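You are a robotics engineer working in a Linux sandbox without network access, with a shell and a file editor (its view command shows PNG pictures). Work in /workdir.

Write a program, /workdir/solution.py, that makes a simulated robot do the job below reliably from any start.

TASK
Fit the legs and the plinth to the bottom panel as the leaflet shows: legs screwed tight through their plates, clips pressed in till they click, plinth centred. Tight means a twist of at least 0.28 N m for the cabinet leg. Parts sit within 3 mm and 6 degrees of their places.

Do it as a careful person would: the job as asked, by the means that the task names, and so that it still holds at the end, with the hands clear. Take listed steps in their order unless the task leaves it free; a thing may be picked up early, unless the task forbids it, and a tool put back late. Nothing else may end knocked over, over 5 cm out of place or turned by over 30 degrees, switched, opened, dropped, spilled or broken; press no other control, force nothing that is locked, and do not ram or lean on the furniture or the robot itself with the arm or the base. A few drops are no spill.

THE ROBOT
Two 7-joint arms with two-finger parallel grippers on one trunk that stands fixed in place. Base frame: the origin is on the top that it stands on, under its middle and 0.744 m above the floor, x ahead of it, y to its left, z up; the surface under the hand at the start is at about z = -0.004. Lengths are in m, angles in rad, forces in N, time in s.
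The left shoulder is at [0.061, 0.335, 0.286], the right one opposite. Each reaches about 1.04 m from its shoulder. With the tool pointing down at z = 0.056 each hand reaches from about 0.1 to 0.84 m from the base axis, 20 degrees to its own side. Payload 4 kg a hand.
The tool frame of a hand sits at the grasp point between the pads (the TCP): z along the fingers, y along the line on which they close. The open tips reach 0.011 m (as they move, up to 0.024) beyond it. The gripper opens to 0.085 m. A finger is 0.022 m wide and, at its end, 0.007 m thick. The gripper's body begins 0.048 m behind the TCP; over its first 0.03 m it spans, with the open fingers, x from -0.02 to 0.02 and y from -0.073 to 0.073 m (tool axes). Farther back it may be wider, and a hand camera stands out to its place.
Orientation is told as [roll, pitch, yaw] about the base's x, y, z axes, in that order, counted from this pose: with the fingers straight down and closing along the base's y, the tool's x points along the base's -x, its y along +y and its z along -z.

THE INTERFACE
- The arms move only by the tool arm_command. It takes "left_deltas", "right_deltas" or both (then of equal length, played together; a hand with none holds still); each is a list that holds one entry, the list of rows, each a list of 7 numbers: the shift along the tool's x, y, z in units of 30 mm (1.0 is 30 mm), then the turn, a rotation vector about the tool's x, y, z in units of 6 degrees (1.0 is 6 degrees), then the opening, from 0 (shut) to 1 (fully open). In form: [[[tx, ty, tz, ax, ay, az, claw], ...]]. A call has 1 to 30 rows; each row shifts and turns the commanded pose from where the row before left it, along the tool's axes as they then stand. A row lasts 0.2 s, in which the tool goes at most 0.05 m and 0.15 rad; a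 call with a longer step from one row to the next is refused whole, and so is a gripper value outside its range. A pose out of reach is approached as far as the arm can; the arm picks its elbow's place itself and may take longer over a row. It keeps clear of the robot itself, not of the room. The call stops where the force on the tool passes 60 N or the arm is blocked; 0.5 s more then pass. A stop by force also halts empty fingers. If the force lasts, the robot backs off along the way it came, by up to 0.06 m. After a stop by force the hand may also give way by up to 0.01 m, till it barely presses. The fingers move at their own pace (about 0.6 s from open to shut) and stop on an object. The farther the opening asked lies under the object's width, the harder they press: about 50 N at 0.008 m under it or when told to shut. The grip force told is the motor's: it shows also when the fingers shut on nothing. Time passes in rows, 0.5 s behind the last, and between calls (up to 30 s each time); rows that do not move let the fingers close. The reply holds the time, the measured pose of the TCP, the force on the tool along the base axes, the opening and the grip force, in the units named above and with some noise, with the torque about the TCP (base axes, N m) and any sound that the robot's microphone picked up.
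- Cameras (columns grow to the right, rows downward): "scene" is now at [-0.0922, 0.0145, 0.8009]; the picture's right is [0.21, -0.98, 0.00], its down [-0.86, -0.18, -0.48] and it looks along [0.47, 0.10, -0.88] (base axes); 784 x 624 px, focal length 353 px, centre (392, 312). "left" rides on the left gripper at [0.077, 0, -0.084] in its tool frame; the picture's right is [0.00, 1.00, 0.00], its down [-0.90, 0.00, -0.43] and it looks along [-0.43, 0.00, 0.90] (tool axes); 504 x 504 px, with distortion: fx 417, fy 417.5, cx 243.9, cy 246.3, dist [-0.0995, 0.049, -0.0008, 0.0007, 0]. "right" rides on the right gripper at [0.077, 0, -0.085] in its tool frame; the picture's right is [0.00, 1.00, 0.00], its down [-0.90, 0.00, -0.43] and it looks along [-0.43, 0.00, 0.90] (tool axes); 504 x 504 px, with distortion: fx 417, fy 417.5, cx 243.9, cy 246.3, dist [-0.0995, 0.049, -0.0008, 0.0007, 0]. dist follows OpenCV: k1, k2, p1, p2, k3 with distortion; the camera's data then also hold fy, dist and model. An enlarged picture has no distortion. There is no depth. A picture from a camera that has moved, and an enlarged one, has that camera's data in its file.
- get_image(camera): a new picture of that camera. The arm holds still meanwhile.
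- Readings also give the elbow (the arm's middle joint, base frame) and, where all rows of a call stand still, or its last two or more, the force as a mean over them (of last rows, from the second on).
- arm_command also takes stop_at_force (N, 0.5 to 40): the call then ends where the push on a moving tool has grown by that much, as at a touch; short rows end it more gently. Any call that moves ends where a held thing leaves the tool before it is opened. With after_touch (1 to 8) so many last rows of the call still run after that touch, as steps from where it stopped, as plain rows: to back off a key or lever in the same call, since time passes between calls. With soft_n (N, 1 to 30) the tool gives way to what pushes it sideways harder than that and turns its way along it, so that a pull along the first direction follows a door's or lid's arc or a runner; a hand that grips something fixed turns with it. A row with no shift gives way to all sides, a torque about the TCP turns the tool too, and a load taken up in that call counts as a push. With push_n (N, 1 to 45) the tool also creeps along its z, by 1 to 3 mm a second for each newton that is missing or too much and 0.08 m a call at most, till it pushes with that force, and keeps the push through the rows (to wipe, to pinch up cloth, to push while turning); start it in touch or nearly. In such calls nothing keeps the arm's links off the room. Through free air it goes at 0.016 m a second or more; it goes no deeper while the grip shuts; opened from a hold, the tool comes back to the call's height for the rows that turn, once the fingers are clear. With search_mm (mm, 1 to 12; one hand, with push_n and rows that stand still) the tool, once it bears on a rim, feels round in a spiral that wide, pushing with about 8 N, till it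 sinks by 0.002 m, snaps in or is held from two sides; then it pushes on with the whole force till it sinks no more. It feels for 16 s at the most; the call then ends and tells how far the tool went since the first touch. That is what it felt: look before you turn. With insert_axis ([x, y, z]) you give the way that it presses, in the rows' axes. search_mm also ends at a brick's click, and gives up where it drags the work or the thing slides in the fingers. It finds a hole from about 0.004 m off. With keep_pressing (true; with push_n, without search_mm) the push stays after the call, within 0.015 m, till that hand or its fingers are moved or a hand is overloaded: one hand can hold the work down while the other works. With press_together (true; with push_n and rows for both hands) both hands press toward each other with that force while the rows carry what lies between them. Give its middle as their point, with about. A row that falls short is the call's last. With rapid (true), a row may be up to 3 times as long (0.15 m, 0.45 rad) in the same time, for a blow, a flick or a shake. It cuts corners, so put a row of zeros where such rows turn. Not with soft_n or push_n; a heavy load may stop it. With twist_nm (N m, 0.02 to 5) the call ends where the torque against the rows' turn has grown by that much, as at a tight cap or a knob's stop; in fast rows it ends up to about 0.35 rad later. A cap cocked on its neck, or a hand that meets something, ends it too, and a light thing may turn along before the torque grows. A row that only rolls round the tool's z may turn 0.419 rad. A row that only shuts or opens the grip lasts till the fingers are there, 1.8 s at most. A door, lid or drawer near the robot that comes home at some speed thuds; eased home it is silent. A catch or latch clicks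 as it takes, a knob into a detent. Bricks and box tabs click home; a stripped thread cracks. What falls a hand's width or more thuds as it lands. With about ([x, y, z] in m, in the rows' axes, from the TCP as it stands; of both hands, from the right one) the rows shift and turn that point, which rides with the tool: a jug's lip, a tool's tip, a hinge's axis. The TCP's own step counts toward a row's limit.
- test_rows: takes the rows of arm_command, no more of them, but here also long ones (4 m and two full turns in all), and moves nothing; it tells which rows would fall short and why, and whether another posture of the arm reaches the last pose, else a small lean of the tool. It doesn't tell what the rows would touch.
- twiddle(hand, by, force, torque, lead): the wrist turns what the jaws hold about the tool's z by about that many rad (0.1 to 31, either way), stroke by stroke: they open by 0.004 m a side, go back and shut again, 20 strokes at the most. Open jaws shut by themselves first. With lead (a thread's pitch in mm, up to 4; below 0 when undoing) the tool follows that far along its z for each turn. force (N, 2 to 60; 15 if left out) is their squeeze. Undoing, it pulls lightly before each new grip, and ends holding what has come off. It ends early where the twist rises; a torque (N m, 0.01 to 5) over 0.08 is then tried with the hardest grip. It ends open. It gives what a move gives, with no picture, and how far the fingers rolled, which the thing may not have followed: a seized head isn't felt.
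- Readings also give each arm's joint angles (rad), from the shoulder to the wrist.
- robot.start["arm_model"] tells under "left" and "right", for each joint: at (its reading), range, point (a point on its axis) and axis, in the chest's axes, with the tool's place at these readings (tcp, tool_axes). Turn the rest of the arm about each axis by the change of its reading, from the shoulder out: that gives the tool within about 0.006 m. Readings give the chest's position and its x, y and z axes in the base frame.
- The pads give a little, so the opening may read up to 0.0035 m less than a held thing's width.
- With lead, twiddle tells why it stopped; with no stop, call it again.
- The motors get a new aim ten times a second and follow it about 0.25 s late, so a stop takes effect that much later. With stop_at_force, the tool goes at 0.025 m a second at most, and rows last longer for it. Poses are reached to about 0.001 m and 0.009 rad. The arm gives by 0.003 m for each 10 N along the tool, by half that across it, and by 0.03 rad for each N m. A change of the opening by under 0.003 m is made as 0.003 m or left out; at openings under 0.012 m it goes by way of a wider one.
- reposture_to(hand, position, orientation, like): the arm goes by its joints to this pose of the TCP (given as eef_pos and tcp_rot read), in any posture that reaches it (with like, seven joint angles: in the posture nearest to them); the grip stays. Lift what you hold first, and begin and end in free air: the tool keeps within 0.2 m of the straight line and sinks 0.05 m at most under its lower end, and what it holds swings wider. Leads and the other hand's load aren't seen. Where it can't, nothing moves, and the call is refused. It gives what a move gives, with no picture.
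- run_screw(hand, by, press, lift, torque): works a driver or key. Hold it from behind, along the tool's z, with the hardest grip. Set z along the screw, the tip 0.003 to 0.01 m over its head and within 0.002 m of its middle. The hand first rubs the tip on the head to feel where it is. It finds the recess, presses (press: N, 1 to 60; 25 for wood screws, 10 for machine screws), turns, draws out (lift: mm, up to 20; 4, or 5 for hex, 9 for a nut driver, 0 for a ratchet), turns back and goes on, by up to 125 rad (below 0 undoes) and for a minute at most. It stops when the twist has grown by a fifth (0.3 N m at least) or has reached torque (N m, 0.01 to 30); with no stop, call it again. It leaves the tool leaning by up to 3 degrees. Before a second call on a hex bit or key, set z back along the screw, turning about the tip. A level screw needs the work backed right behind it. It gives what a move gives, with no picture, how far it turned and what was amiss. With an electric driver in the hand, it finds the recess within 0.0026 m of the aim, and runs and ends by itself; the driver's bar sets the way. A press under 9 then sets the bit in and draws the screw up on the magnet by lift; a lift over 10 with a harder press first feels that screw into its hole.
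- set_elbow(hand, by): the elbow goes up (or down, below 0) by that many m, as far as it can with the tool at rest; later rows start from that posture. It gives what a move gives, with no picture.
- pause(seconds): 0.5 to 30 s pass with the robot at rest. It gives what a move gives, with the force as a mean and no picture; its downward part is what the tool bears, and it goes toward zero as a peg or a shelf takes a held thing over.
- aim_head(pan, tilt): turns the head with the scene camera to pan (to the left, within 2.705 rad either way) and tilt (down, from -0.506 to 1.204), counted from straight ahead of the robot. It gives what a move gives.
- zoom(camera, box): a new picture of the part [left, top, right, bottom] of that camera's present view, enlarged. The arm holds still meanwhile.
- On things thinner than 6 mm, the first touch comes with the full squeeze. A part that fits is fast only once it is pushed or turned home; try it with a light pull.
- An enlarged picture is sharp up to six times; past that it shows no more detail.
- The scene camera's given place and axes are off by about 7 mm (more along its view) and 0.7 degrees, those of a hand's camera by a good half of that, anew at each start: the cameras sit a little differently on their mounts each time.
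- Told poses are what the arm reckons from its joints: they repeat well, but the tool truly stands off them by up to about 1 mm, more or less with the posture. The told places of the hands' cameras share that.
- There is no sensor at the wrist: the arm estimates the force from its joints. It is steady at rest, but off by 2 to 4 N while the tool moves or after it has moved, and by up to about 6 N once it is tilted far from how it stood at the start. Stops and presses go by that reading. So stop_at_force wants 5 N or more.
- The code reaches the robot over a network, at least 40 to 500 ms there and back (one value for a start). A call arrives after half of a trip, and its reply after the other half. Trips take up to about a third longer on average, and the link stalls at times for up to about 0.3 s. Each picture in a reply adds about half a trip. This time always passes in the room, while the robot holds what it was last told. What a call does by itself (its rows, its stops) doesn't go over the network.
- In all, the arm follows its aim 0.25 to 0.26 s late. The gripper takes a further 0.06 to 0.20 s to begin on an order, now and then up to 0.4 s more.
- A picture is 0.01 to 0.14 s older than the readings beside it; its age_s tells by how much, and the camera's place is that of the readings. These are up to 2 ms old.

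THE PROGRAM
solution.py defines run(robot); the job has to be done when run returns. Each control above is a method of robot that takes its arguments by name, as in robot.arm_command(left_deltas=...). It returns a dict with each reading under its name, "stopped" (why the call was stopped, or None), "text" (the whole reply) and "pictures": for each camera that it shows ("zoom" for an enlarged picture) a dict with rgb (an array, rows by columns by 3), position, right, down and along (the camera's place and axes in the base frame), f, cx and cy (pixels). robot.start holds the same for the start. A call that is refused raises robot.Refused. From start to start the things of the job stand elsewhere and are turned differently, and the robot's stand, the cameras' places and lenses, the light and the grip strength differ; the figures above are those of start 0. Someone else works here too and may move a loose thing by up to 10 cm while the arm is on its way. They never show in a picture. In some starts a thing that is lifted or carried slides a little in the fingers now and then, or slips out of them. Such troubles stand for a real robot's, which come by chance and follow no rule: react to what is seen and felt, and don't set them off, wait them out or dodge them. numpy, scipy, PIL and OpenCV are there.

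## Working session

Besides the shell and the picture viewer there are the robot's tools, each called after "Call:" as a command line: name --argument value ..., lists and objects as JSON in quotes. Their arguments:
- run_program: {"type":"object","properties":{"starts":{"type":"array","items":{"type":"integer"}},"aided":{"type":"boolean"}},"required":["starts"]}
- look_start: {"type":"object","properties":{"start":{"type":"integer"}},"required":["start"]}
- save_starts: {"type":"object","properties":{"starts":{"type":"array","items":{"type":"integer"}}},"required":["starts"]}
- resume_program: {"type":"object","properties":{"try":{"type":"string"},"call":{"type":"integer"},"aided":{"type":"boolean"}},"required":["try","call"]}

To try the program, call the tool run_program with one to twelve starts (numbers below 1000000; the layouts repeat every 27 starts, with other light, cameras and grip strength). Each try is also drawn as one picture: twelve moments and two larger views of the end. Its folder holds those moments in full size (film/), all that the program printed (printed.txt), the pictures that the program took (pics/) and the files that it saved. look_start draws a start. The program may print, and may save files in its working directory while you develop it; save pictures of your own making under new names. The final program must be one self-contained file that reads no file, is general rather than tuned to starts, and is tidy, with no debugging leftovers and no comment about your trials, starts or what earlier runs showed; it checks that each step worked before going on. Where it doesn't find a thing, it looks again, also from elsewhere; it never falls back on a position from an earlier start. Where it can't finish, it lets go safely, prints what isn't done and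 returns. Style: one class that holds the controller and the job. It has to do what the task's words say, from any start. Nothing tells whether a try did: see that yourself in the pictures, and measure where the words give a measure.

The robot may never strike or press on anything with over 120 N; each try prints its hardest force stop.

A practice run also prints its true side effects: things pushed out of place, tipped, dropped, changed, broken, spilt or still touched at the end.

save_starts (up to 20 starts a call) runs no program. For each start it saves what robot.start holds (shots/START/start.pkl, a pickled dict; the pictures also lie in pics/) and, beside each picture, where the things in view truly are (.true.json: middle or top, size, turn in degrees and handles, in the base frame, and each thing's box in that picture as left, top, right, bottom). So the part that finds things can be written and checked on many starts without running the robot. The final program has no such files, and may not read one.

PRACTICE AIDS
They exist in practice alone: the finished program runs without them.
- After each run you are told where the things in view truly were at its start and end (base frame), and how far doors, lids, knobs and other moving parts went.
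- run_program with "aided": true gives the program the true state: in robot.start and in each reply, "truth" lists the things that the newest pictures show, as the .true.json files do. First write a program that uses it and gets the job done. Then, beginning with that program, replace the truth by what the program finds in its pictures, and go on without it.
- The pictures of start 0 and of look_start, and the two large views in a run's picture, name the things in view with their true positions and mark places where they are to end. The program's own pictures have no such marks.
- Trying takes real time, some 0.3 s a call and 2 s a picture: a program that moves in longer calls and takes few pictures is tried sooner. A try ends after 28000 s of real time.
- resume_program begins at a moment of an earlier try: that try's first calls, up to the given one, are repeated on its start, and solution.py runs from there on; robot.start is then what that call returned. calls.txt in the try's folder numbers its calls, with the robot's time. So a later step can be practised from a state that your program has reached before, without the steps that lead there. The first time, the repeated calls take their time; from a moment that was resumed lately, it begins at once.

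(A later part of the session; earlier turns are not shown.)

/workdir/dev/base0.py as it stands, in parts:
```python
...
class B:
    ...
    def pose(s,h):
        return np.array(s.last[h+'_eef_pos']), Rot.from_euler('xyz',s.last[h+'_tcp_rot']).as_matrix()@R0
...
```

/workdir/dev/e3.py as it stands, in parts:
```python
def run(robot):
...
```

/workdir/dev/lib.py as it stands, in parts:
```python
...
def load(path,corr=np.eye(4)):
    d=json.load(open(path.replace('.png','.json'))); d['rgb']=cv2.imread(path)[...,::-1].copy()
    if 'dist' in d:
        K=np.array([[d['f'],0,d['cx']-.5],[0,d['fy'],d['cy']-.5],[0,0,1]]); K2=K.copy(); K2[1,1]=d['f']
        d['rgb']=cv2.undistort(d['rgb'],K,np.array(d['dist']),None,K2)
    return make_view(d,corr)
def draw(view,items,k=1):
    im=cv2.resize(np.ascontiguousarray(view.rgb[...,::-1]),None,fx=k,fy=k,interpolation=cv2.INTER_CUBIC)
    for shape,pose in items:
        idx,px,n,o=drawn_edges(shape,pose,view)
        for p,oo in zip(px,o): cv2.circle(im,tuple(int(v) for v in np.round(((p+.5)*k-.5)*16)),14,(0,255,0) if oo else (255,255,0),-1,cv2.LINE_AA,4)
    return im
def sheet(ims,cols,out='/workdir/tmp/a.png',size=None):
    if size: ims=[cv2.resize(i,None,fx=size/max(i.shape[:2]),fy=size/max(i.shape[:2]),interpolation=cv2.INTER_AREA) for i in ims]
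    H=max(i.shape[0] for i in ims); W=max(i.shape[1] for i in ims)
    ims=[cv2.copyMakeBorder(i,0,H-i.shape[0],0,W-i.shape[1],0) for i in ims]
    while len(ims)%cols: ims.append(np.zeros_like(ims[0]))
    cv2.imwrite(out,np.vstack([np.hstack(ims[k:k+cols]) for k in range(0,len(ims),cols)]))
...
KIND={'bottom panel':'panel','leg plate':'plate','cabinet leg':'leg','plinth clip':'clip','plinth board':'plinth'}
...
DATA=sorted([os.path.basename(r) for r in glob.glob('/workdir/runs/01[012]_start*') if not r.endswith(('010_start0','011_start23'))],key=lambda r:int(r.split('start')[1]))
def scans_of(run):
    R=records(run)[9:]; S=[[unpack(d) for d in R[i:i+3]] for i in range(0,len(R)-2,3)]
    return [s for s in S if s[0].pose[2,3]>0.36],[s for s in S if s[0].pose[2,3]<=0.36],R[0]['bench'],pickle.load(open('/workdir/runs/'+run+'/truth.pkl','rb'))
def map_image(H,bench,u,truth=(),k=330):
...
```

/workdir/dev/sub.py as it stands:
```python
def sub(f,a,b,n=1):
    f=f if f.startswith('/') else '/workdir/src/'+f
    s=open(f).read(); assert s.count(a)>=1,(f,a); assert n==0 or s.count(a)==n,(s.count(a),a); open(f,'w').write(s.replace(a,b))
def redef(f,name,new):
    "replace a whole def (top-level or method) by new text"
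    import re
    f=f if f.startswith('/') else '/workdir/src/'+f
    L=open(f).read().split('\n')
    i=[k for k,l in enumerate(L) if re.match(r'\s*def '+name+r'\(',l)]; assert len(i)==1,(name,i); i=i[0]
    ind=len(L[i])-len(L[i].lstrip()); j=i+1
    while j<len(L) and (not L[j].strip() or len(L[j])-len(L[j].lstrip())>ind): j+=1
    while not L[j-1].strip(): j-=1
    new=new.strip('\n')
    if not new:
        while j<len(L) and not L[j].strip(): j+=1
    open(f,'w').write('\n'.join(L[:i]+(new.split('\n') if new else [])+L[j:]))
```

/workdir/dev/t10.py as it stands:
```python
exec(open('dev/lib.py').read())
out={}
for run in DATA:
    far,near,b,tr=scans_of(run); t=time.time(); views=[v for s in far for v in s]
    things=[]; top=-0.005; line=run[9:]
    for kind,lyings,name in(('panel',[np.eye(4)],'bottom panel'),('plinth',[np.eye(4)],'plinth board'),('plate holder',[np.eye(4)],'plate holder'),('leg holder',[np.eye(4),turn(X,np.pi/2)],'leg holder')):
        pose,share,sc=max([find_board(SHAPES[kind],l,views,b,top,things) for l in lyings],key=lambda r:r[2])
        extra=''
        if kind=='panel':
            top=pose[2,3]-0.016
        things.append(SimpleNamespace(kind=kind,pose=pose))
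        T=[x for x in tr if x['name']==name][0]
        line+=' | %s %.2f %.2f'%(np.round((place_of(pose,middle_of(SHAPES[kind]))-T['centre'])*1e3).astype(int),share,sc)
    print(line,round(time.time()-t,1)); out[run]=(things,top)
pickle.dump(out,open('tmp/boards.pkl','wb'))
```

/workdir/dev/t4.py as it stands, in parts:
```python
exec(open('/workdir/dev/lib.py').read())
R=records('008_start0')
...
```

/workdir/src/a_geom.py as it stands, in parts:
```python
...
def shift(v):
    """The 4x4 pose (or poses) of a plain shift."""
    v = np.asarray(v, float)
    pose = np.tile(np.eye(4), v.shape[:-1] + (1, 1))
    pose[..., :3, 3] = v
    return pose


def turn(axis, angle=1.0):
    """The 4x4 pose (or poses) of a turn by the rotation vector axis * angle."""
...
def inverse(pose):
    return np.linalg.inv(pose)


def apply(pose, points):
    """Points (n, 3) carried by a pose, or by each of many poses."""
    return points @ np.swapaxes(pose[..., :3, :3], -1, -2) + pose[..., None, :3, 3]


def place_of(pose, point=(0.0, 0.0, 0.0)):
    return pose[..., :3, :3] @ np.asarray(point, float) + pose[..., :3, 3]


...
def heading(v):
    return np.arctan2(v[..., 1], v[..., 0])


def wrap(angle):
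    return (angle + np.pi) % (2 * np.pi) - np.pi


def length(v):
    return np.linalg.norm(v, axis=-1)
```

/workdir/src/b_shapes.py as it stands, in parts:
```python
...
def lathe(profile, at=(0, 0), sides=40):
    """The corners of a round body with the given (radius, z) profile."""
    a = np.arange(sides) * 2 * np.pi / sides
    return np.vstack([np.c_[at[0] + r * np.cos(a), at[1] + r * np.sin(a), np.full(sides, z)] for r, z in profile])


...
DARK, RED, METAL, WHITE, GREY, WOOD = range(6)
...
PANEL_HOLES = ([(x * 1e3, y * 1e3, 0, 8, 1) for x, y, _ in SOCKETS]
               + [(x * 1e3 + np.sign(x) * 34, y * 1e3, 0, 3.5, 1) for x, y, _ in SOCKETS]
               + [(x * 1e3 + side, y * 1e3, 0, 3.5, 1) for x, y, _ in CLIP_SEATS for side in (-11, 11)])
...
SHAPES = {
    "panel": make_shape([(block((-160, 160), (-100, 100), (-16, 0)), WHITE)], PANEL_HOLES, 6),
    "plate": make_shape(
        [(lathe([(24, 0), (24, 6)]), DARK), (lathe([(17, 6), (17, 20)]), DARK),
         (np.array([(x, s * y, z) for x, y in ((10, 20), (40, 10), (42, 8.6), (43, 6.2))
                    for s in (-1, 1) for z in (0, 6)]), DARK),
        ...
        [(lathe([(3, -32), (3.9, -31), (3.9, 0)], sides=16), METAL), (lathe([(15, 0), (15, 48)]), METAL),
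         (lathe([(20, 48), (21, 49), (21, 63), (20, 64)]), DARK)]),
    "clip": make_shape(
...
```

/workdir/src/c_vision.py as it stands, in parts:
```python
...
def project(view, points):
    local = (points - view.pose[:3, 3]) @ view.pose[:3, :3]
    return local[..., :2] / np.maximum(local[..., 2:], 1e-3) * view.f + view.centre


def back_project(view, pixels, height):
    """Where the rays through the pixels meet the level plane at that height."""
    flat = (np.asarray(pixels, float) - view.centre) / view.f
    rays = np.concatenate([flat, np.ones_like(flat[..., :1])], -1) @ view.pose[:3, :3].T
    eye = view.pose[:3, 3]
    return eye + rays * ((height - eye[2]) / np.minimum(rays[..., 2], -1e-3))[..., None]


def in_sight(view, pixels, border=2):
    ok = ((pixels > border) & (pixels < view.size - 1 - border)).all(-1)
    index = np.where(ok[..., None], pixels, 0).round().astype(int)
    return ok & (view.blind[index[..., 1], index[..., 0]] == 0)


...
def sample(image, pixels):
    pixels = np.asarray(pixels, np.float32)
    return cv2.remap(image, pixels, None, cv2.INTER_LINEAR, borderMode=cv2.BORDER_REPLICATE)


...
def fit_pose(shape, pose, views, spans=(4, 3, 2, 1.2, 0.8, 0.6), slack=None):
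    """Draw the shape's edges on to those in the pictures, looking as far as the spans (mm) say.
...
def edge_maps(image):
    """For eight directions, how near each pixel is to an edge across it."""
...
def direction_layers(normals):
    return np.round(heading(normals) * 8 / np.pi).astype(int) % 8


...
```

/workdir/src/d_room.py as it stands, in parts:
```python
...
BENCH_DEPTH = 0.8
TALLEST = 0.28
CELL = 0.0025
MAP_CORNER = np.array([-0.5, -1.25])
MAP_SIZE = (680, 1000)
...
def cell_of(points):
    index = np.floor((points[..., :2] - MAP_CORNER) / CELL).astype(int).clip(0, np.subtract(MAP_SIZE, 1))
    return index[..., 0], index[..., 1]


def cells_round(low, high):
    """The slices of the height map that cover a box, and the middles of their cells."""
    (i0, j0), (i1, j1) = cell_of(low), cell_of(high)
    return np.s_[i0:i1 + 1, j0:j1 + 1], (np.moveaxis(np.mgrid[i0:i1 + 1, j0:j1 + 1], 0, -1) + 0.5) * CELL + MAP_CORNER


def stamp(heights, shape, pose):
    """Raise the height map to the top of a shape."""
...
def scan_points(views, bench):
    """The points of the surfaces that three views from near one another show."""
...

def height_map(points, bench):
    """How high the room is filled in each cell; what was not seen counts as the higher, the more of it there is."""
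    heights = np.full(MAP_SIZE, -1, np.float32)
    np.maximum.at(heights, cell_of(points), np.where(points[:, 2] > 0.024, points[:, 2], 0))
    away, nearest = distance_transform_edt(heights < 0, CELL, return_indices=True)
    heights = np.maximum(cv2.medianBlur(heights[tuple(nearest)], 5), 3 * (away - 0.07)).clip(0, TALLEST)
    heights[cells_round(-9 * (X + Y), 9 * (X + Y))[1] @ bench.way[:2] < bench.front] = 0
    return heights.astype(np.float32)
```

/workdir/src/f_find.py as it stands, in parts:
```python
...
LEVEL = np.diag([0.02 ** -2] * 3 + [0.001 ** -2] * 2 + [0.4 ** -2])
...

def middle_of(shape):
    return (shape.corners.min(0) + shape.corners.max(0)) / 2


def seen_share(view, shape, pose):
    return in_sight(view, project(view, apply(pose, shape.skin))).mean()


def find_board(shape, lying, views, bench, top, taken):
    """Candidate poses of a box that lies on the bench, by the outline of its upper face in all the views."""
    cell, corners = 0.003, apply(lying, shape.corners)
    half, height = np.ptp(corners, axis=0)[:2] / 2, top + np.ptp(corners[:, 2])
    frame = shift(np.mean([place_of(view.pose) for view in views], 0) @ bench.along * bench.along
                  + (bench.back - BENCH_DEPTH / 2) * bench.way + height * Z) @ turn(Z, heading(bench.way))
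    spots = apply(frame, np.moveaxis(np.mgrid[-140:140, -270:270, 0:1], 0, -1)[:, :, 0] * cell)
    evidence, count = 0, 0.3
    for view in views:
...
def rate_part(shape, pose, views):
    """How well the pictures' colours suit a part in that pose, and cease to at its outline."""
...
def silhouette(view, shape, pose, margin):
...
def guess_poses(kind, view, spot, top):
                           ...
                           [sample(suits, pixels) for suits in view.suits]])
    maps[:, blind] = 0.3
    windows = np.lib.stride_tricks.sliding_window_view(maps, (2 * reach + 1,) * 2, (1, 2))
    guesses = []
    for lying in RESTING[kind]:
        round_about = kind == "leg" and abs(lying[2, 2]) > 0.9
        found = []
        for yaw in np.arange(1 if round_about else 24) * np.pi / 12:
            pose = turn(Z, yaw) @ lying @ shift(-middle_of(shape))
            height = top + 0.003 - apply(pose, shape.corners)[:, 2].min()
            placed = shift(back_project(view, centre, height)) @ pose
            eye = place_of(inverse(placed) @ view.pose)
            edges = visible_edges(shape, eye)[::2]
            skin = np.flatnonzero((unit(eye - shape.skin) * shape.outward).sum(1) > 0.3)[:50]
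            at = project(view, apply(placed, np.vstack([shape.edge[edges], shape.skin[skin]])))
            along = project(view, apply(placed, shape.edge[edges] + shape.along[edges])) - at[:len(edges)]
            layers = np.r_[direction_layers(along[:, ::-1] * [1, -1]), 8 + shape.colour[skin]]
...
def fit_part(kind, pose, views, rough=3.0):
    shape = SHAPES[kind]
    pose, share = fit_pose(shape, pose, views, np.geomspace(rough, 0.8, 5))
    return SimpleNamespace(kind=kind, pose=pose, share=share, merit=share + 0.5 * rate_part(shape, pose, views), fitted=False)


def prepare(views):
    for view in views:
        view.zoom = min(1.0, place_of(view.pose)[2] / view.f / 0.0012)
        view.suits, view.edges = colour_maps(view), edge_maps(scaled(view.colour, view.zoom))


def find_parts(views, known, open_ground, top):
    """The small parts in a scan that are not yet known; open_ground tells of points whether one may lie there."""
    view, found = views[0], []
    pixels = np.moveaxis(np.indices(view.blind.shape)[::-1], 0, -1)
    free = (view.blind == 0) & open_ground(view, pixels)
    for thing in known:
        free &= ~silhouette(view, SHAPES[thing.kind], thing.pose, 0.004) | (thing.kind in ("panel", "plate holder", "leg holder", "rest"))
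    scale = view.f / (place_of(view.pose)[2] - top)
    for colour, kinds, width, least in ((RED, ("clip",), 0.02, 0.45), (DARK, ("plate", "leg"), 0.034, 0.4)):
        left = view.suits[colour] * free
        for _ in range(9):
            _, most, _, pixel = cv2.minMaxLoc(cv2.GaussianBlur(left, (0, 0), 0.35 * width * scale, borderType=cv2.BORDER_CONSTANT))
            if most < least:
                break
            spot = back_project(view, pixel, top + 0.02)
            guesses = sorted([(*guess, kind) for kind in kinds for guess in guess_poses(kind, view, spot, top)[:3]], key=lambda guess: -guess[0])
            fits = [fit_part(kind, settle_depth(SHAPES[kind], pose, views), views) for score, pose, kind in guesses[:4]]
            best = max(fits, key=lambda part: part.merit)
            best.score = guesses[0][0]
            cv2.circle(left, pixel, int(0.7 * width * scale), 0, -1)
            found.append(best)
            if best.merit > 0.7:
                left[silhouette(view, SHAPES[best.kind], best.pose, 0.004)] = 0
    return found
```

```bash
cd /workdir && python3 - <<'E'
exec(open('dev/sub.py').read())
sub('/workdir/dev/t10.py',"T=[x for x in tr if x['name']==name][0]","T=([x for x in tr if x['name']==name]+[dict(centre=[0,0,0])])[0]")
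sub('/workdir/dev/t10.py',"            top=pose[2,3]-0.016","""            top=pose[2,3]-0.016
            use=sorted(views,key=lambda v:-seen_share(v,SHAPES[kind],pose))[:8]
            f=[fit_pose(SHAPES[kind],pose@turn(Z,a),use,(3,),LEVEL) for a in(0,np.pi)]; pose=max(f,key=lambda x:x[1])[0]
            line+=' %.2f %.2f yaw %.0f'%(f[0][1],f[1][1],np.degrees(wrap(heading(pose[:3,0])-np.radians([x for x in tr if x['name']==name][0]['yaw']))))""")
sub('/workdir/dev/lib.py',"pickle.load(open('/workdir/runs/'+run+'/truth.pkl','rb'))","all_truth(run)")
E
cat >> dev/lib.py <<'E'
def all_truth(run):
    tr=pickle.load(open('/workdir/runs/'+run+'/truth.pkl','rb')) if os.path.exists('/workdir/runs/'+run+'/truth.pkl') else []
    for f in glob.glob('/workdir/shots/%d/pics/*.true.json'%(int(run.split('start')[1])%27)): tr+=json.load(open(f))['things']
    return list({(t['name'],tuple(t['centre'])):t for t in tr if 'centre' in t}.values())
E
python3 dev/t10.py
```

```text
0 0.47 0.49 yaw -0 | [ 3 -1  3] 0.46 0.89 | [3 0 3] 0.44 0.79 | [ 3 -1  1] 0.67 0.84 | [ 2 -1 -3] 0.52 0.83 3.2
2 0.57 0.54 yaw 1 | [2 1 1] 0.57 0.88 | [ 2  1 -2] 0.39 0.80 | [ 1  2 -1] 0.62 0.81 | [1 0 3] 0.51 0.84 3.4
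4 0.47 0.53 yaw 1 | [-1  1  2] 0.45 0.88 | [-1  1 -2] 0.33 0.78 | [-1  0  1] 0.69 0.87 | [-2  2  0] 0.56 0.86 3.1
5 0.46 0.51 yaw 0 | [ 1 -1  0] 0.45 0.86 | [ 1 -1 -2] 0.46 0.83 | [ 1 -1  0] 0.57 0.84 | [ 0 -1 -2] 0.58 0.85 3.1
9 0.60 0.54 yaw 0 | [1 2 1] 0.60 0.91 | [ 2  1 -4] 0.60 0.83 | [295 201   8] 0.54 0.84 | [ 2  0 -4] 0.55 0.78 3.5
10 0.52 0.56 yaw -0 | [-1  0  2] 0.53 0.91 | [-1  0  0] 0.63 0.86 | [-1 -1  2] 0.56 0.82 | [-2 -1  0] 0.63 0.88 3.1
12 0.59 0.63 yaw -0 | [-1 -1  3] 0.59 0.89 | [ 48 515 -14] 0.19 0.71 | [-1  0  2] 0.53 0.88 | [-2  0  2] 0.67 0.88 2.9
14 0.63 0.72 yaw -0 | [ 0 -4  3] 0.63 0.90 | [-1 -2  4] 0.53 0.77 | [-1 -3  3] 0.70 0.87 | [ 0 -2  3] 0.44 0.88 3.0
15 0.45 0.48 yaw 0 | [1 0 1] 0.45 0.87 | [  4   0 -10] 0.37 0.77 | [0 0 1] 0.45 0.77 | [0 0 0] 0.34 0.79 3.6
16 0.50 0.56 yaw -0 | [ 1 -1  0] 0.48 0.89 | [ 2 -2 -3] 0.35 0.79 | [ 0 -1 -1] 0.54 0.83 | [ 0 -1  1] 0.67 0.79 2.7
18 0.57 0.53 yaw -1 | [0 1 0] 0.57 0.88 | [ 1  0 -1] 0.64 0.84 | [-1  1  0] 0.60 0.80 | [ 0  0 -1] 0.53 0.73 3.1
19 0.63 0.70 yaw -0 | [0 0 2] 0.63 0.93 | [0 0 2] 0.64 0.79 | [ 1 -1  1] 0.82 0.88 | [ 1 -1 -1] 0.67 0.83 3.1
20 0.60 0.52 yaw 0 | [1 3 0] 0.60 0.91 | [ 2  2 -1] 0.43 0.81 | [-1  4  0] 0.77 0.81 | [ 0  2 -3] 0.59 0.84 2.8
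21 0.57 0.65 yaw -0 | [0 0 1] 0.57 0.92 | [ 2 -1 -1] 0.35 0.84 | [0 0 0] 0.66 0.83 | [ 1 -1  1] 0.68 0.79 3.1
22 0.68 0.74 yaw -0 | [-2  1 -1] 0.68 0.88 | [ 3  0 -8] 0.21 0.73 | [-1  1 -1] 0.72 0.81 | [-1  1 -2] 0.67 0.82 2.8
23 0.59 0.67 yaw -0 | [ 0 -1  1] 0.59 0.90 | [0 0 1] 0.63 0.84 | [ 0 -1  1] 0.80 0.86 | [171  26  20] 0.59 0.84 3.6
24 0.38 0.43 yaw 0 | [0 0 2] 0.38 0.89 | [-1  0 -1] 0.46 0.83 | [0 0 2] 0.56 0.85 | [ 0 -2 -1] 0.60 0.87 3.0
```

```bash
cd /workdir && python3 - <<'E'
exec(open('dev/sub.py').read())
redef('f_find.py','find_board','''
def find_board(kind, lying, views, points, bench, top, taken):
    """A box that lies on the bench, by the outline of its upper face in the views and the points at its height."""
    shape, cell = SHAPES[kind], 0.003
    corners = apply(lying, shape.corners)
    half, height = np.ptp(corners, axis=0)[:2] / 2, top + np.ptp(corners[:, 2])
    frame = (shift(points.mean(0) @ bench.along * bench.along + (bench.back - BENCH_DEPTH / 2) * bench.way + height * Z)
             @ turn(Z, heading(bench.way)) @ shift([-140 * cell, -270 * cell, 0]))
    spots = apply(frame, np.moveaxis(np.mgrid[:280, :540, :1], 0, -1)[:, :, 0] * cell)
    evidence, count = 0, 0.3
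    for view in views:
        pixels = project(view, spots)
        seen = cv2.erode(in_sight(view, pixels).astype(np.float32), np.ones((5, 5)))
        evidence += seen * edge_maps(sample(cv2.GaussianBlur(view.colour, (0, 0), 1), pixels))
        count += seen
    local = apply(inverse(frame), points)
    filled = np.histogramdd(local, (np.arange(281) * cell, np.arange(541) * cell, (-0.016, 0.016, 0.035, 0.1)))[0]
    filled = cv2.blur((filled > 0).astype(np.float32), (13, 13))
    evidence *= np.where(filled[..., 0] > 0.06, 1, 0.6) * (filled[..., 2] < 0.2) / count
    for thing in taken:
        local = apply(inverse(thing.pose), spots)[..., :2]
        evidence[:, (np.abs(local) < SHAPES[thing.kind].corners.max(0)[:2] + 0.005).all(-1)] = 0
    evidence = np.pad(evidence, ((0, 0), (66, 66), (66, 66)))
    rim = np.array([[(s, t), (1, 0)] if first else [(t, s), (0, 1)]
                    for first in (0, 1) for s in (-1, 1) for t in np.linspace(-0.95, 0.95, int(half[first] / 0.01) + 3)])
    best, yaws = np.zeros(spots.shape[:2]), np.zeros(spots.shape[:2])
    for yaw in np.arange(150) * np.pi / 150:
        axes = turn(Z, yaw)[:2, :2].T
        offsets = (rim[:, 0] * half @ axes / cell).round().astype(int) + 66
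        score = sum(evidence[layer, i:i + best.shape[0], j:j + best.shape[1]]
                    for (i, j), layer in zip(offsets, direction_layers((rim[:, 1] @ axes)[:, ::-1]))) / len(rim)
        yaws, best = np.where(score > best, yaw, yaws), np.maximum(score, best)
    peak = np.unravel_index(best.argmax(), best.shape)
    upper = (corners.min(0) + corners.max(0)) / 2 + np.ptp(corners[:, 2]) / 2 * Z
    pose = shift(spots[peak]) @ turn(Z, yaws[peak] + heading(bench.way)) @ shift(-upper) @ lying
    useful = sorted(views, key=lambda view: -seen_share(view, shape, pose))[:8]
    axes = np.kron(np.eye(2), lying[:3, :3])
    return make_thing(kind, fit_pose(shape, pose, useful, (6, 4, 3, 3), axes.T @ LEVEL @ axes)[0], best.max())


def face_panel(pose, views):
    """The panel's pose, turned half round if the clips' holes are on its other side."""
    holes = np.array(PANEL_HOLES)[-4:, :3] * 1e-3
    poses, depth = pose @ turn(Z, [0, np.pi]), 0
    for view in views:
        dips = cv2.dilate(cv2.morphologyEx(view.colour[..., 0], cv2.MORPH_BLACKHAT, np.ones((9, 9))), np.ones((5, 5)))
        pixels = project(view, apply(poses, holes))
        depth += (sample(dips, pixels).clip(0, 0.3) * in_sight(view, pixels)).sum(1)
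    return poses[depth.argmax()]
''')
sub('f_find.py','def middle_of(shape):','''def make_thing(kind, pose, merit=1.0):
    return SimpleNamespace(kind=kind, pose=pose, merit=merit, fitted=False)


def middle_of(shape):''')
E
cat > dev/t10.py <<'E'
exec(open('dev/lib.py').read())
out={}
for run in DATA:
    far,near,b,tr=scans_of(run); t=time.time(); views=[v for s in far for v in s]
    P=np.vstack([scan_points(s,b) for s in far])
    things=[]; top=-0.005; line=run[9:]
    for kind,lyings,name in(('panel',[np.eye(4)],'bottom panel'),('plinth',[np.eye(4)],'plinth board'),('plate holder',[np.eye(4)],'plate holder'),('leg holder',[np.eye(4),turn(X,np.pi/2)],'leg holder')):
        th=max([find_board(kind,l,views,P,b,top,things) for l in lyings],key=lambda r:r.merit)
        T=([x for x in tr if x['name']==name]+[dict(centre=[0,0,0])])[0]
        if kind=='panel':
            top=th.pose[2,3]-0.016; th.pose=face_panel(th.pose,views); line+=' yaw %.0f'%np.degrees(wrap(heading(th.pose[:3,0])-np.radians(T['yaw'])))
        things.append(th)
        line+=' | %s %.2f'%(np.round((place_of(th.pose,middle_of(SHAPES[kind]))-T['centre'])*1e3).astype(int),th.merit)
    print(line,round(time.time()-t,1)); out[run]=(things,top,height_map(P-top*Z,b))
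pickle.dump(out,open('tmp/boards.pkl','wb'))
E
python3 dev/t10.py
cat > dev/t11.py <<'E'
exec(open('dev/lib.py').read())
B=pickle.load(open('tmp/boards.pkl','rb')); good=[];bad=[];ims=[]
for run in DATA:
    far,near,b,tr=scans_of(run); things,top,H=B[run]; t=time.time()
    tall=cv2.dilate((H>0.11).astype(np.uint8),np.ones((3,3)))>0
    def open_ground(view,pixels):
        d=back_project(view,pixels,top)@b.way
        return (d>b.front+0.02)&(d<b.back-0.03)&~tall[cell_of(back_project(view,pixels,top+0.13))]&~tall[cell_of(back_project(view,pixels,top))]
    T=[x for x in tr if KIND.get(x['name']) in('plate','leg','clip')]; best=[0]*len(T); n=0
    for s in (far if sys.argv[1]=='far' else near):
        prepare(s)
        for p in find_parts(s,things,open_ground,top):
            n+=1; c=place_of(p.pose,middle_of(SHAPES[p.kind])); e=[length(c-x['centre']) if KIND[x['name']]==p.kind else 1 for x in T]; k=np.argmin(e)
            tilt=np.degrees(np.arccos(p.pose[2,2]))
            ok=e[k]<0.012 and abs(tilt-T[k]['tilt'])<15
            (good if ok else bad).append((p.merit,p.share,p.score))
            if e[k]<0.012: best[k]=max(best[k],p.merit)
            if (not ok and p.merit>0.55) or (ok and p.merit<0.6):
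                im=draw(s[0],[(SHAPES[p.kind],p.pose)],2); u=project(s[0],c)*2; im=cv2.getRectSubPix(im,(200,200) if sys.argv[1]=='far' else (300,300),tuple(u.clip(0,1000)))
                cv2.putText(im,'%s %s %s %.2f %.2f'%(run[9:],'ok' if ok else 'BAD',p.kind,p.merit,p.share),(2,12),0,0.42,(255,0,0),1); ims.append(im)
    print(run[9:],n,round(time.time()-t,1),' '.join('%s%.2f'%(KIND[x['name']][0],m) for x,m in zip(T,best) if m or sys.argv[1]=='far'))
print(len(good),np.percentile(good,[1,5,25,50,90],axis=0).T,len(bad),np.percentile(bad,[50,90,95,99],axis=0).T); sheet(ims[:48],8,size=200)
E
python3 dev/t11.py far
```

```text
0 yaw -0 | [ 3 -1  2] 0.90 | [3 0 3] 0.78 | [ 3 -1  1] 0.84 | [ 2 -1 -3] 0.84 4.8
2 yaw 0 | [2 1 1] 0.88 | [ 2  1 -2] 0.80 | [ 1  2 -1] 0.81 | [2 1 1] 0.84 5.4
4 yaw 0 | [-1  0  2] 0.86 | [-1  1 -1] 0.77 | [-1  0  1] 0.86 | [-2  2  0] 0.86 4.7
5 yaw 0 | [ 1 -1  0] 0.87 | [ 1 -1 -2] 0.83 | [ 1 -1  0] 0.85 | [ 0 -1 -2] 0.85 4.6
9 yaw 0 | [1 2 1] 0.91 | [ 2  1 -4] 0.82 | [295 201   8] 0.85 | [ 1  0 -3] 0.72 5.7
10 yaw -0 | [-1  0  2] 0.91 | [-1  0  0] 0.86 | [-1 -1  2] 0.81 | [-2 -1  0] 0.89 4.7
12 yaw -0 | [-1 -1  2] 0.90 | [-1 -1  0] 0.66 | [-1  0  2] 0.88 | [-2  0  2] 0.88 4.7
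14 yaw -0 | [ 0 -4  3] 0.90 | [ 1 -5 -5] 0.76 | [-1 -3  3] 0.88 | [ 0 -2  3] 0.88 4.5
15 yaw 0 | [1 0 1] 0.87 | [ 4  0 -9] 0.71 | [0 0 1] 0.78 | [0 0 1] 0.79 5.5
16 yaw -0 | [ 0 -1  0] 0.88 | [ 2 -2 -1] 0.79 | [ 0 -1 -1] 0.84 | [ 0 -1  1] 0.72 4.0
18 yaw -1 | [0 1 1] 0.88 | [ 1  0 -1] 0.83 | [-1  1 -1] 0.80 | [ 0  0 -1] 0.74 4.7
19 yaw -0 | [0 0 2] 0.93 | [0 1 2] 0.79 | [ 1 -1  1] 0.88 | [ 1 -1 -1] 0.83 4.6
20 yaw 0 | [1 3 0] 0.91 | [ 2  2 -2] 0.81 | [-1  4  0] 0.81 | [ 0  2 -3] 0.84 4.1
21 yaw -0 | [0 0 1] 0.92 | [ 2 -1 -1] 0.84 | [0 0 0] 0.83 | [ 1 -1  1] 0.80 4.6
22 yaw -0 | [-2  1 -1] 0.88 | [ 3  0 -7] 0.73 | [-1  1 -1] 0.81 | [-1  1 -2] 0.82 4.1
23 yaw -0 | [ 0 -1  1] 0.91 | [0 0 1] 0.82 | [ 0 -1  1] 0.86 | [171  26  20] 0.84 5.7
24 yaw 0 | [0 0 2] 0.89 | [-1  0 -1] 0.82 | [0 0 2] 0.86 | [ 0 -2 -1] 0.87 4.5
0 30 9.7 p0.87 p0.88 p0.94 p0.93 l0.76 l0.68 l0.62 l0.56 c0.80 c0.86
2 38 12.2 p1.11 p1.25 p1.17 p1.20 l0.77 l0.87 l0.81 l0.84 c1.02 c1.04
4 34 10.9 p0.98 p1.11 p0.92 p1.07 l0.00 l0.50 l0.00 l0.00 c0.99 c1.06
5 40 12.9 p0.93 p0.90 p0.89 p0.99 l0.82 l0.80 l0.69 l0.92 c0.66 c0.69
9 31 10.5 p1.02 p0.91 p0.95 p1.08 l0.00 l0.78 l0.00 l0.70 c1.11 c1.15
10 35 11.3 p0.98 p1.06 l0.76 l0.64 l0.67 l0.74 c1.14 c1.17 p1.11 p0.84
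12 27 9.2 p1.22 p1.11 p1.18 p1.00 l0.82 l0.76 l0.61 l0.66 c0.86 c0.91
14 22 6.6 p1.12 p1.12 p1.23 p1.17 l0.87 l0.68 l0.77 l0.87 c1.15 c1.18
15 48 15.9 p1.07 p1.10 p1.03 p0.97 l0.74 l0.84 l0.79 l0.63 c0.75 c0.76
16 21 7.1 p1.03 p1.01 p1.13 p1.21 l0.00 l0.00 l0.00 l0.00 c1.06 c0.00
18 33 9.3 p1.15 p1.01 p1.09 p1.07 l0.69 l0.00 l0.81 l0.80 c1.15 c1.16
19 34 10.3 p1.18 p1.12 p1.04 p1.16 l0.00 l0.47 l0.00 l0.55 c1.07 c1.17
20 33 10.8 p1.02 p1.12 p1.13 l0.82 l0.85 l0.88 l0.76 c1.04 c1.08 p1.13
21 49 15.8 p1.08 p1.14 p0.94 p0.93 l0.82 l0.95 l0.91 l0.69 c1.18 c1.15
22 24 7.4 p1.11 p1.09 l0.77 l0.69 l0.00 l0.89 c1.14 c1.19 p0.00 p1.21
23 30 9.4 p1.13 p0.99 p1.10 p1.06 l0.65 l0.00 l0.80 l0.50 c1.20 c1.11
24 34 10.5 p0.82 p0.83 p0.79 p0.81 l0.53 l0.00 l0.67 l0.80 c0.88 c0.97
270 [[0.4902 0.5759 0.7584 0.9136 1.1453]
 [0.2673 0.3436 0.478  0.579  0.7306]
 [0.7643 0.8475 1.045  1.2332 1.3755]] 293 [[0.5097 0.7121 0.7849 0.9577]
 [0.2418 0.3975 0.4463 0.5655]
 [0.9487 1.1095 1.1628 1.2192]]
```

View /workdir/tmp/a.png

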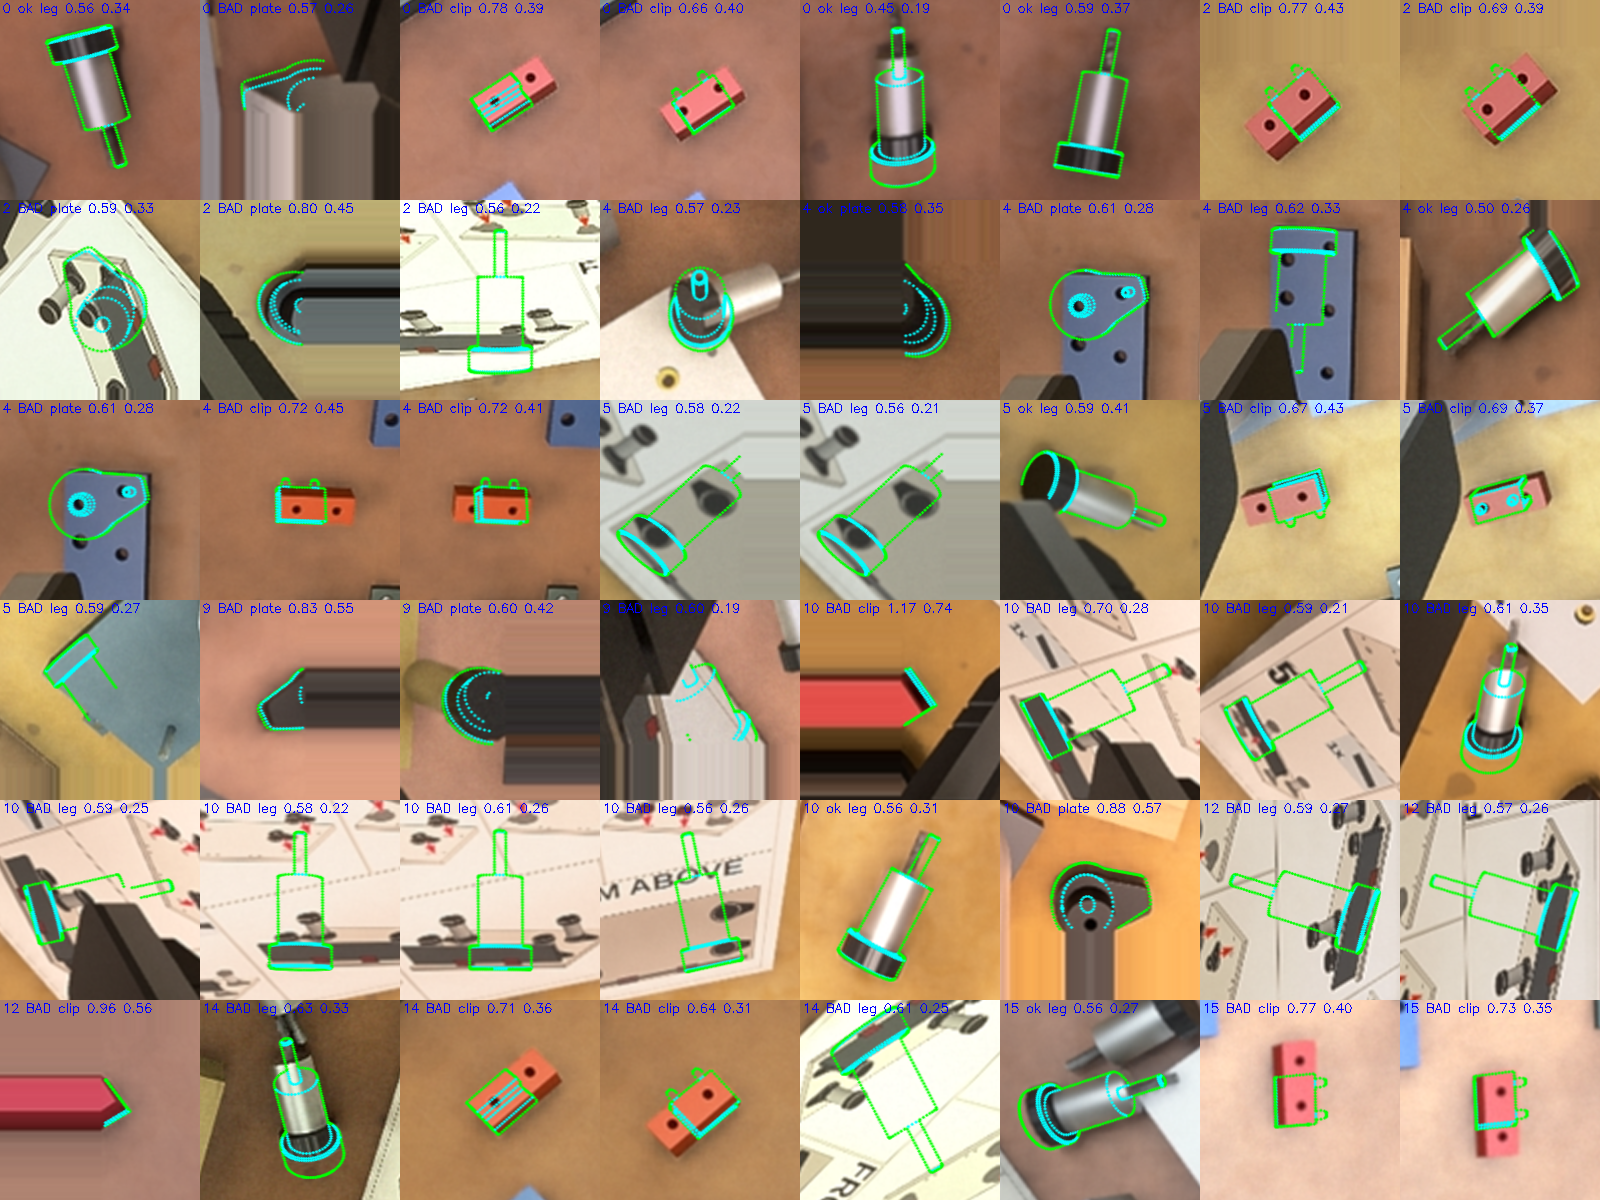

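```bash
cd /workdir && python3 - <<'E'
exec(open('dev/sub.py').read())
sub('f_find.py',"pose = turn(Z, yaw) @ lying @ shift(-middle_of(shape))","pose = turn(Z, yaw) @ lying @ shift(-shape.skin.mean(0))")
sub('b_shapes.py',"(lathe([(20, 48), (21, 49), (21, 63), (20, 64)]), DARK)","(lathe([(20.7, 48), (20.7, 64)]), DARK)")
sub('f_find.py','''    for thing in known:
        free &= ~silhouette(view, SHAPES[thing.kind], thing.pose, 0.004) | (thing.kind in ("panel", "plate holder", "leg holder", "rest"))
''','''    plain = view.suits[METAL]
    for thing in known:
        covered = silhouette(view, SHAPES[thing.kind], thing.pose, 0.005)
        if thing.kind == "panel" or "holder" in thing.kind:
            plain = np.where(covered, view.suits[DARK], plain)
        elif thing.kind != "rest":
            free &= ~covered
''')
sub('f_find.py','''    for colour, kinds, width, least in ((RED, ("clip",), 0.02, 0.45), (DARK, ("plate", "leg"), 0.034, 0.4)):
        left = view.suits[colour] * free
''','''    for suits, kinds, width in ((view.suits[RED], ("clip",), 0.02), (plain, ("plate", "leg"), 0.034)):
        left = suits * free
''')
sub('f_find.py',"if most < least:","if most < 0.33:")
sub('d_room.py','''    heights = np.maximum(cv2.medianBlur(heights[tuple(nearest)], 5), 3 * (away - 0.07)).clip(0, TALLEST)
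    heights[cells_round(-9 * (X + Y), 9 * (X + Y))[1] @ bench.way[:2] < bench.front] = 0
    return heights.astype(np.float32)''','''    heights = cv2.medianBlur(heights[tuple(nearest)], 5)
    modelled = np.zeros_like(heights)
    for thing in things:
        stamp(modelled, SHAPES[thing.kind], shift(0.03 * Z) @ thing.pose)
    heights[heights < cv2.dilate(modelled, np.ones((21, 21)))] = 0
    middles = cells_round(-9 * (X + Y), 9 * (X + Y))[1]
    depth, along = middles @ bench.way[:2], middles @ bench.along[:2]
    _, labels, sizes, _ = cv2.connectedComponentsWithStats((heights > 0).astype(np.uint8))
    heights[sizes[labels, cv2.CC_STAT_AREA] * CELL ** 2 < 0.004] = 0
    for label in np.unique(labels[(heights > 0.06) & (depth > bench.back - 0.22)]):
        # A leaflet leans on toward the wall, also where its top was out of sight.
        face = (labels == label) & (heights > 0.04) & (heights < 0.12)
        foot = np.median((depth - heights / LEAFLET_SLOPE)[face & (depth < np.percentile(depth[face], 10) + 0.07)])
        first, last = np.percentile(along[face], (0.5, 99.5))
        wedge = (along > first - 0.01) & (along < last + 0.01)
        heights = np.maximum(heights, wedge * (depth - foot + 0.008) * LEAFLET_SLOPE)
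    return (np.maximum(heights, 3 * (away - 0.07)).clip(0, TALLEST) * (depth > bench.front)).astype(np.float32)''')
sub('d_room.py','''def height_map(points, bench):
    """How high the room is filled in each cell; what was not seen counts as the higher, the more of it there is."""''','''def height_map(points, bench, things):
    """How high each cell is filled by other than the known things; a wide unseen area counts as high."""''')
sub('d_room.py',"TALLEST = 0.28\n","TALLEST = 0.28\nLEAFLET_SLOPE = 1.9\n")
sub('f_find.py','''def find_parts(views, known, open_ground, top):
    """The small parts in a scan that are not yet known; open_ground tells of points whether one may lie there."""
    view, found = views[0], []
    pixels = np.moveaxis(np.indices(view.blind.shape)[::-1], 0, -1)
    free = (view.blind == 0) & open_ground(view, pixels)
''','''def find_parts(views, known, barred, top):
    """The small parts in a scan that are not yet known, but for where the height map barred hides the bench."""
    view, found = views[0], []
    pixels = np.moveaxis(np.indices(view.blind.shape)[::-1], 0, -1)[::4, ::4]
    hidden = sum(barred[cell_of(back_project(view, pixels, top + z))] > z for z in np.arange(0, 0.2, 0.03))
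    free = (view.blind == 0) & (cv2.resize(hidden.astype(np.uint8), view.size) == 0)
''')
sub('f_find.py',"merit=share + 0.5 * rate_part(shape, pose, views), fitted=False)","merit=(share + 0.5 * rate_part(shape, pose, views)) * min(1, 0.3 + np.mean([seen_share(view, shape, pose) for view in views])), fitted=False)")
sub('/workdir/dev/t10.py',"height_map(P-top*Z,b)","height_map(P-top*Z,b,things)")
s=open('dev/t11.py').read(); i=s.index("    tall="); k=s.index("    T=[x")
s=s[:i]+"    M=cells_round(-9*(X+Y),9*(X+Y))[1]; open_ground=np.maximum(H*(H>0)*(cv2.dilate(H,np.ones((41,41)))>0.09),0.01*((M@b.way[:2]<b.front+0.02)|(M@b.way[:2]>b.back-0.03)|(np.abs((M-things[0].pose[:2,3])@b.along[:2])>0.58)))\n"+s[k:]
open('dev/t11.py','w').write(s)
E
python3 dev/t10.py >/dev/null; python3 dev/t11.py far; cp tmp/a.png tmp/b.png; python3 dev/t11.py near; python3 -c "
import cv2,numpy as np
a,b=cv2.imread('tmp/b.png'),cv2.imread('tmp/a.png');cv2.imwrite('tmp/a.png',np.vstack([a[:600],b[:600]]))"
```

```text
0 35 11.0 p0.90 p0.88 p0.94 p0.93 l0.73 l0.82 l0.60 l0.59 c0.80 c0.86
2 39 12.6 p1.11 p1.25 p1.17 p1.17 l0.83 l0.81 l0.85 l0.81 c0.93 c1.03
4 30 9.9 p0.98 p1.11 p0.94 p1.07 l0.67 l0.70 l0.71 l0.61 c1.02 c1.06
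5 33 11.1 p0.93 p0.90 p0.89 p0.99 l0.70 l0.80 l0.58 l0.85 c0.66 c0.69
9 23 8.0 p1.02 p0.90 p0.94 p1.09 l0.73 l0.00 l0.68 l0.69 c1.14 c1.14
10 42 13.5 p0.98 p1.07 l0.83 l0.65 l0.64 l0.72 c1.08 c1.14 p1.11 p0.80
12 33 10.7 p1.22 p1.11 p1.17 p0.95 l0.91 l0.79 l0.77 l0.62 c0.86 c0.89
14 37 11.5 p1.12 p1.11 p1.23 p1.17 l0.70 l0.80 l0.88 l0.86 c1.15 c1.17
15 49 15.0 p1.08 p1.10 p1.03 p0.97 l0.76 l0.62 l0.80 l0.66 c0.75 c0.75
16 35 10.3 p1.04 p1.01 p1.13 p1.09 l0.81 l0.76 l0.00 l0.76 c0.80 c0.00
18 30 7.9 p1.15 p1.01 p1.09 p1.09 l0.77 l0.71 l0.83 l0.69 c1.16 c1.15
19 37 10.6 p1.18 p1.12 p1.04 p1.16 l0.79 l0.55 l0.75 l0.58 c1.09 c1.17
20 27 8.0 p1.02 p1.12 p1.13 l0.79 l0.82 l0.84 l0.73 c1.03 c1.08 p1.14
21 38 11.2 p1.08 p1.14 p0.92 p0.89 l0.85 l0.98 l0.89 l0.75 c0.84 c1.16
22 31 9.2 p1.12 p1.09 l0.78 l0.67 l0.92 l0.86 c1.14 c1.19 p0.83 p1.21
23 34 10.1 p1.12 p0.99 p1.11 p1.06 l0.59 l0.83 l0.69 l0.80 c1.20 c1.11
24 39 12.1 p0.83 p0.82 p0.79 p0.81 l0.53 l0.78 l0.81 l0.75 c0.79 c0.97
379 [[0.3923 0.4878 0.6239 0.7853 1.1154]
 [0.3104 0.3428 0.4285 0.5386 0.7054]
 [0.7152 0.8352 0.9847 1.1106 1.3599]] 213 [[0.4512 0.57   0.6077 0.6975]
 [0.2108 0.3565 0.4505 0.6584]
 [0.8702 0.9921 1.0175 1.0763]]
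0 3 0.8 p0.75 c0.86 c1.02
2 9 2.6 p0.81 c0.75
4 9 2.8 p0.80 p1.00 l0.51 l0.54 c1.03 c1.09
5 2 0.5 c0.65 c0.70
9 4 1.0 l0.73 c1.01 c1.10
10 8 2.3 p0.76 l0.75 l0.51 c1.17 c1.14 p0.98 p1.00
12 12 3.4 p1.07 p0.92 p1.15 c1.00 c0.88
14 5 1.5 p0.61 p0.76 c1.13 c1.18
15 13 3.9 l0.63 l0.42 c0.94 c0.86
16 17 5.2 p1.01 p1.10 p0.98 p0.95 c0.91 c1.00
18 11 3.1 p0.52 p1.06 p1.03 p1.06 l0.56 c1.08 c1.19
19 3 0.8 p1.17 c1.08 c1.18
20 4 1.1 p0.54 c1.09 c1.13 p0.42
21 6 1.6 p0.69 p0.92 c1.13 c1.11
22 4 1.1 l1.11 c1.07 c1.14 p0.89
23 6 1.7 p1.19 p0.80 p0.81 c1.11 c1.10
24 4 1.1 p0.59 p0.57 c0.89 c0.95
84 [[0.4155 0.5174 0.7513 0.9462 1.1384]
 [0.2549 0.2888 0.4819 0.6005 0.6962]
 [0.8192 0.9275 1.1913 1.3027 1.3951]] 36 [[0.3777 0.6433 0.7502 0.7869]
 [0.1506 0.3902 0.414  0.4207]
 [0.9293 1.2328 1.2802 1.2956]]Traceback (most recent call last):
  File "/workdir/dev/t10.py", line 14, in <module>
    print(line,round(time.time()-t,1)); out[run]=(things,top,height_map(P-top*Z,b,things))
                                                             ~~~~~~~~~~^^^^^^^^^^^^^^^^^^
  File "/workdir/src/d_room.py", line 160, in height_map
    foot = np.median((depth - heights / LEAFLET_SLOPE)[face & (depth < np.percentile(depth[face], 10) + 0.07)])
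                                                                       ~~~~~~~~~~~~~^^^^^^^^^^^^^^^^^
    return _quantile_unchecked(
        a, q, axis, out, overwrite_input, method, keepdims, weights)
    return _ureduce(a,
                    func=_quantile_ureduce_func,
    ...<5 lines>...
                    overwrite_input=overwrite_input,
                    method=method)
    r = func(a, **kwargs)
    result = _quantile(arr,
                       quantiles=q,
    ...<2 lines>...
                       out=out,
                       weights=wgt)
    slices_having_nans = np.isnan(arr[-1, ...])
                                  ~~~^^^^^^^^^
IndexError: index -1 is out of bounds for axis 0 with size 0
```

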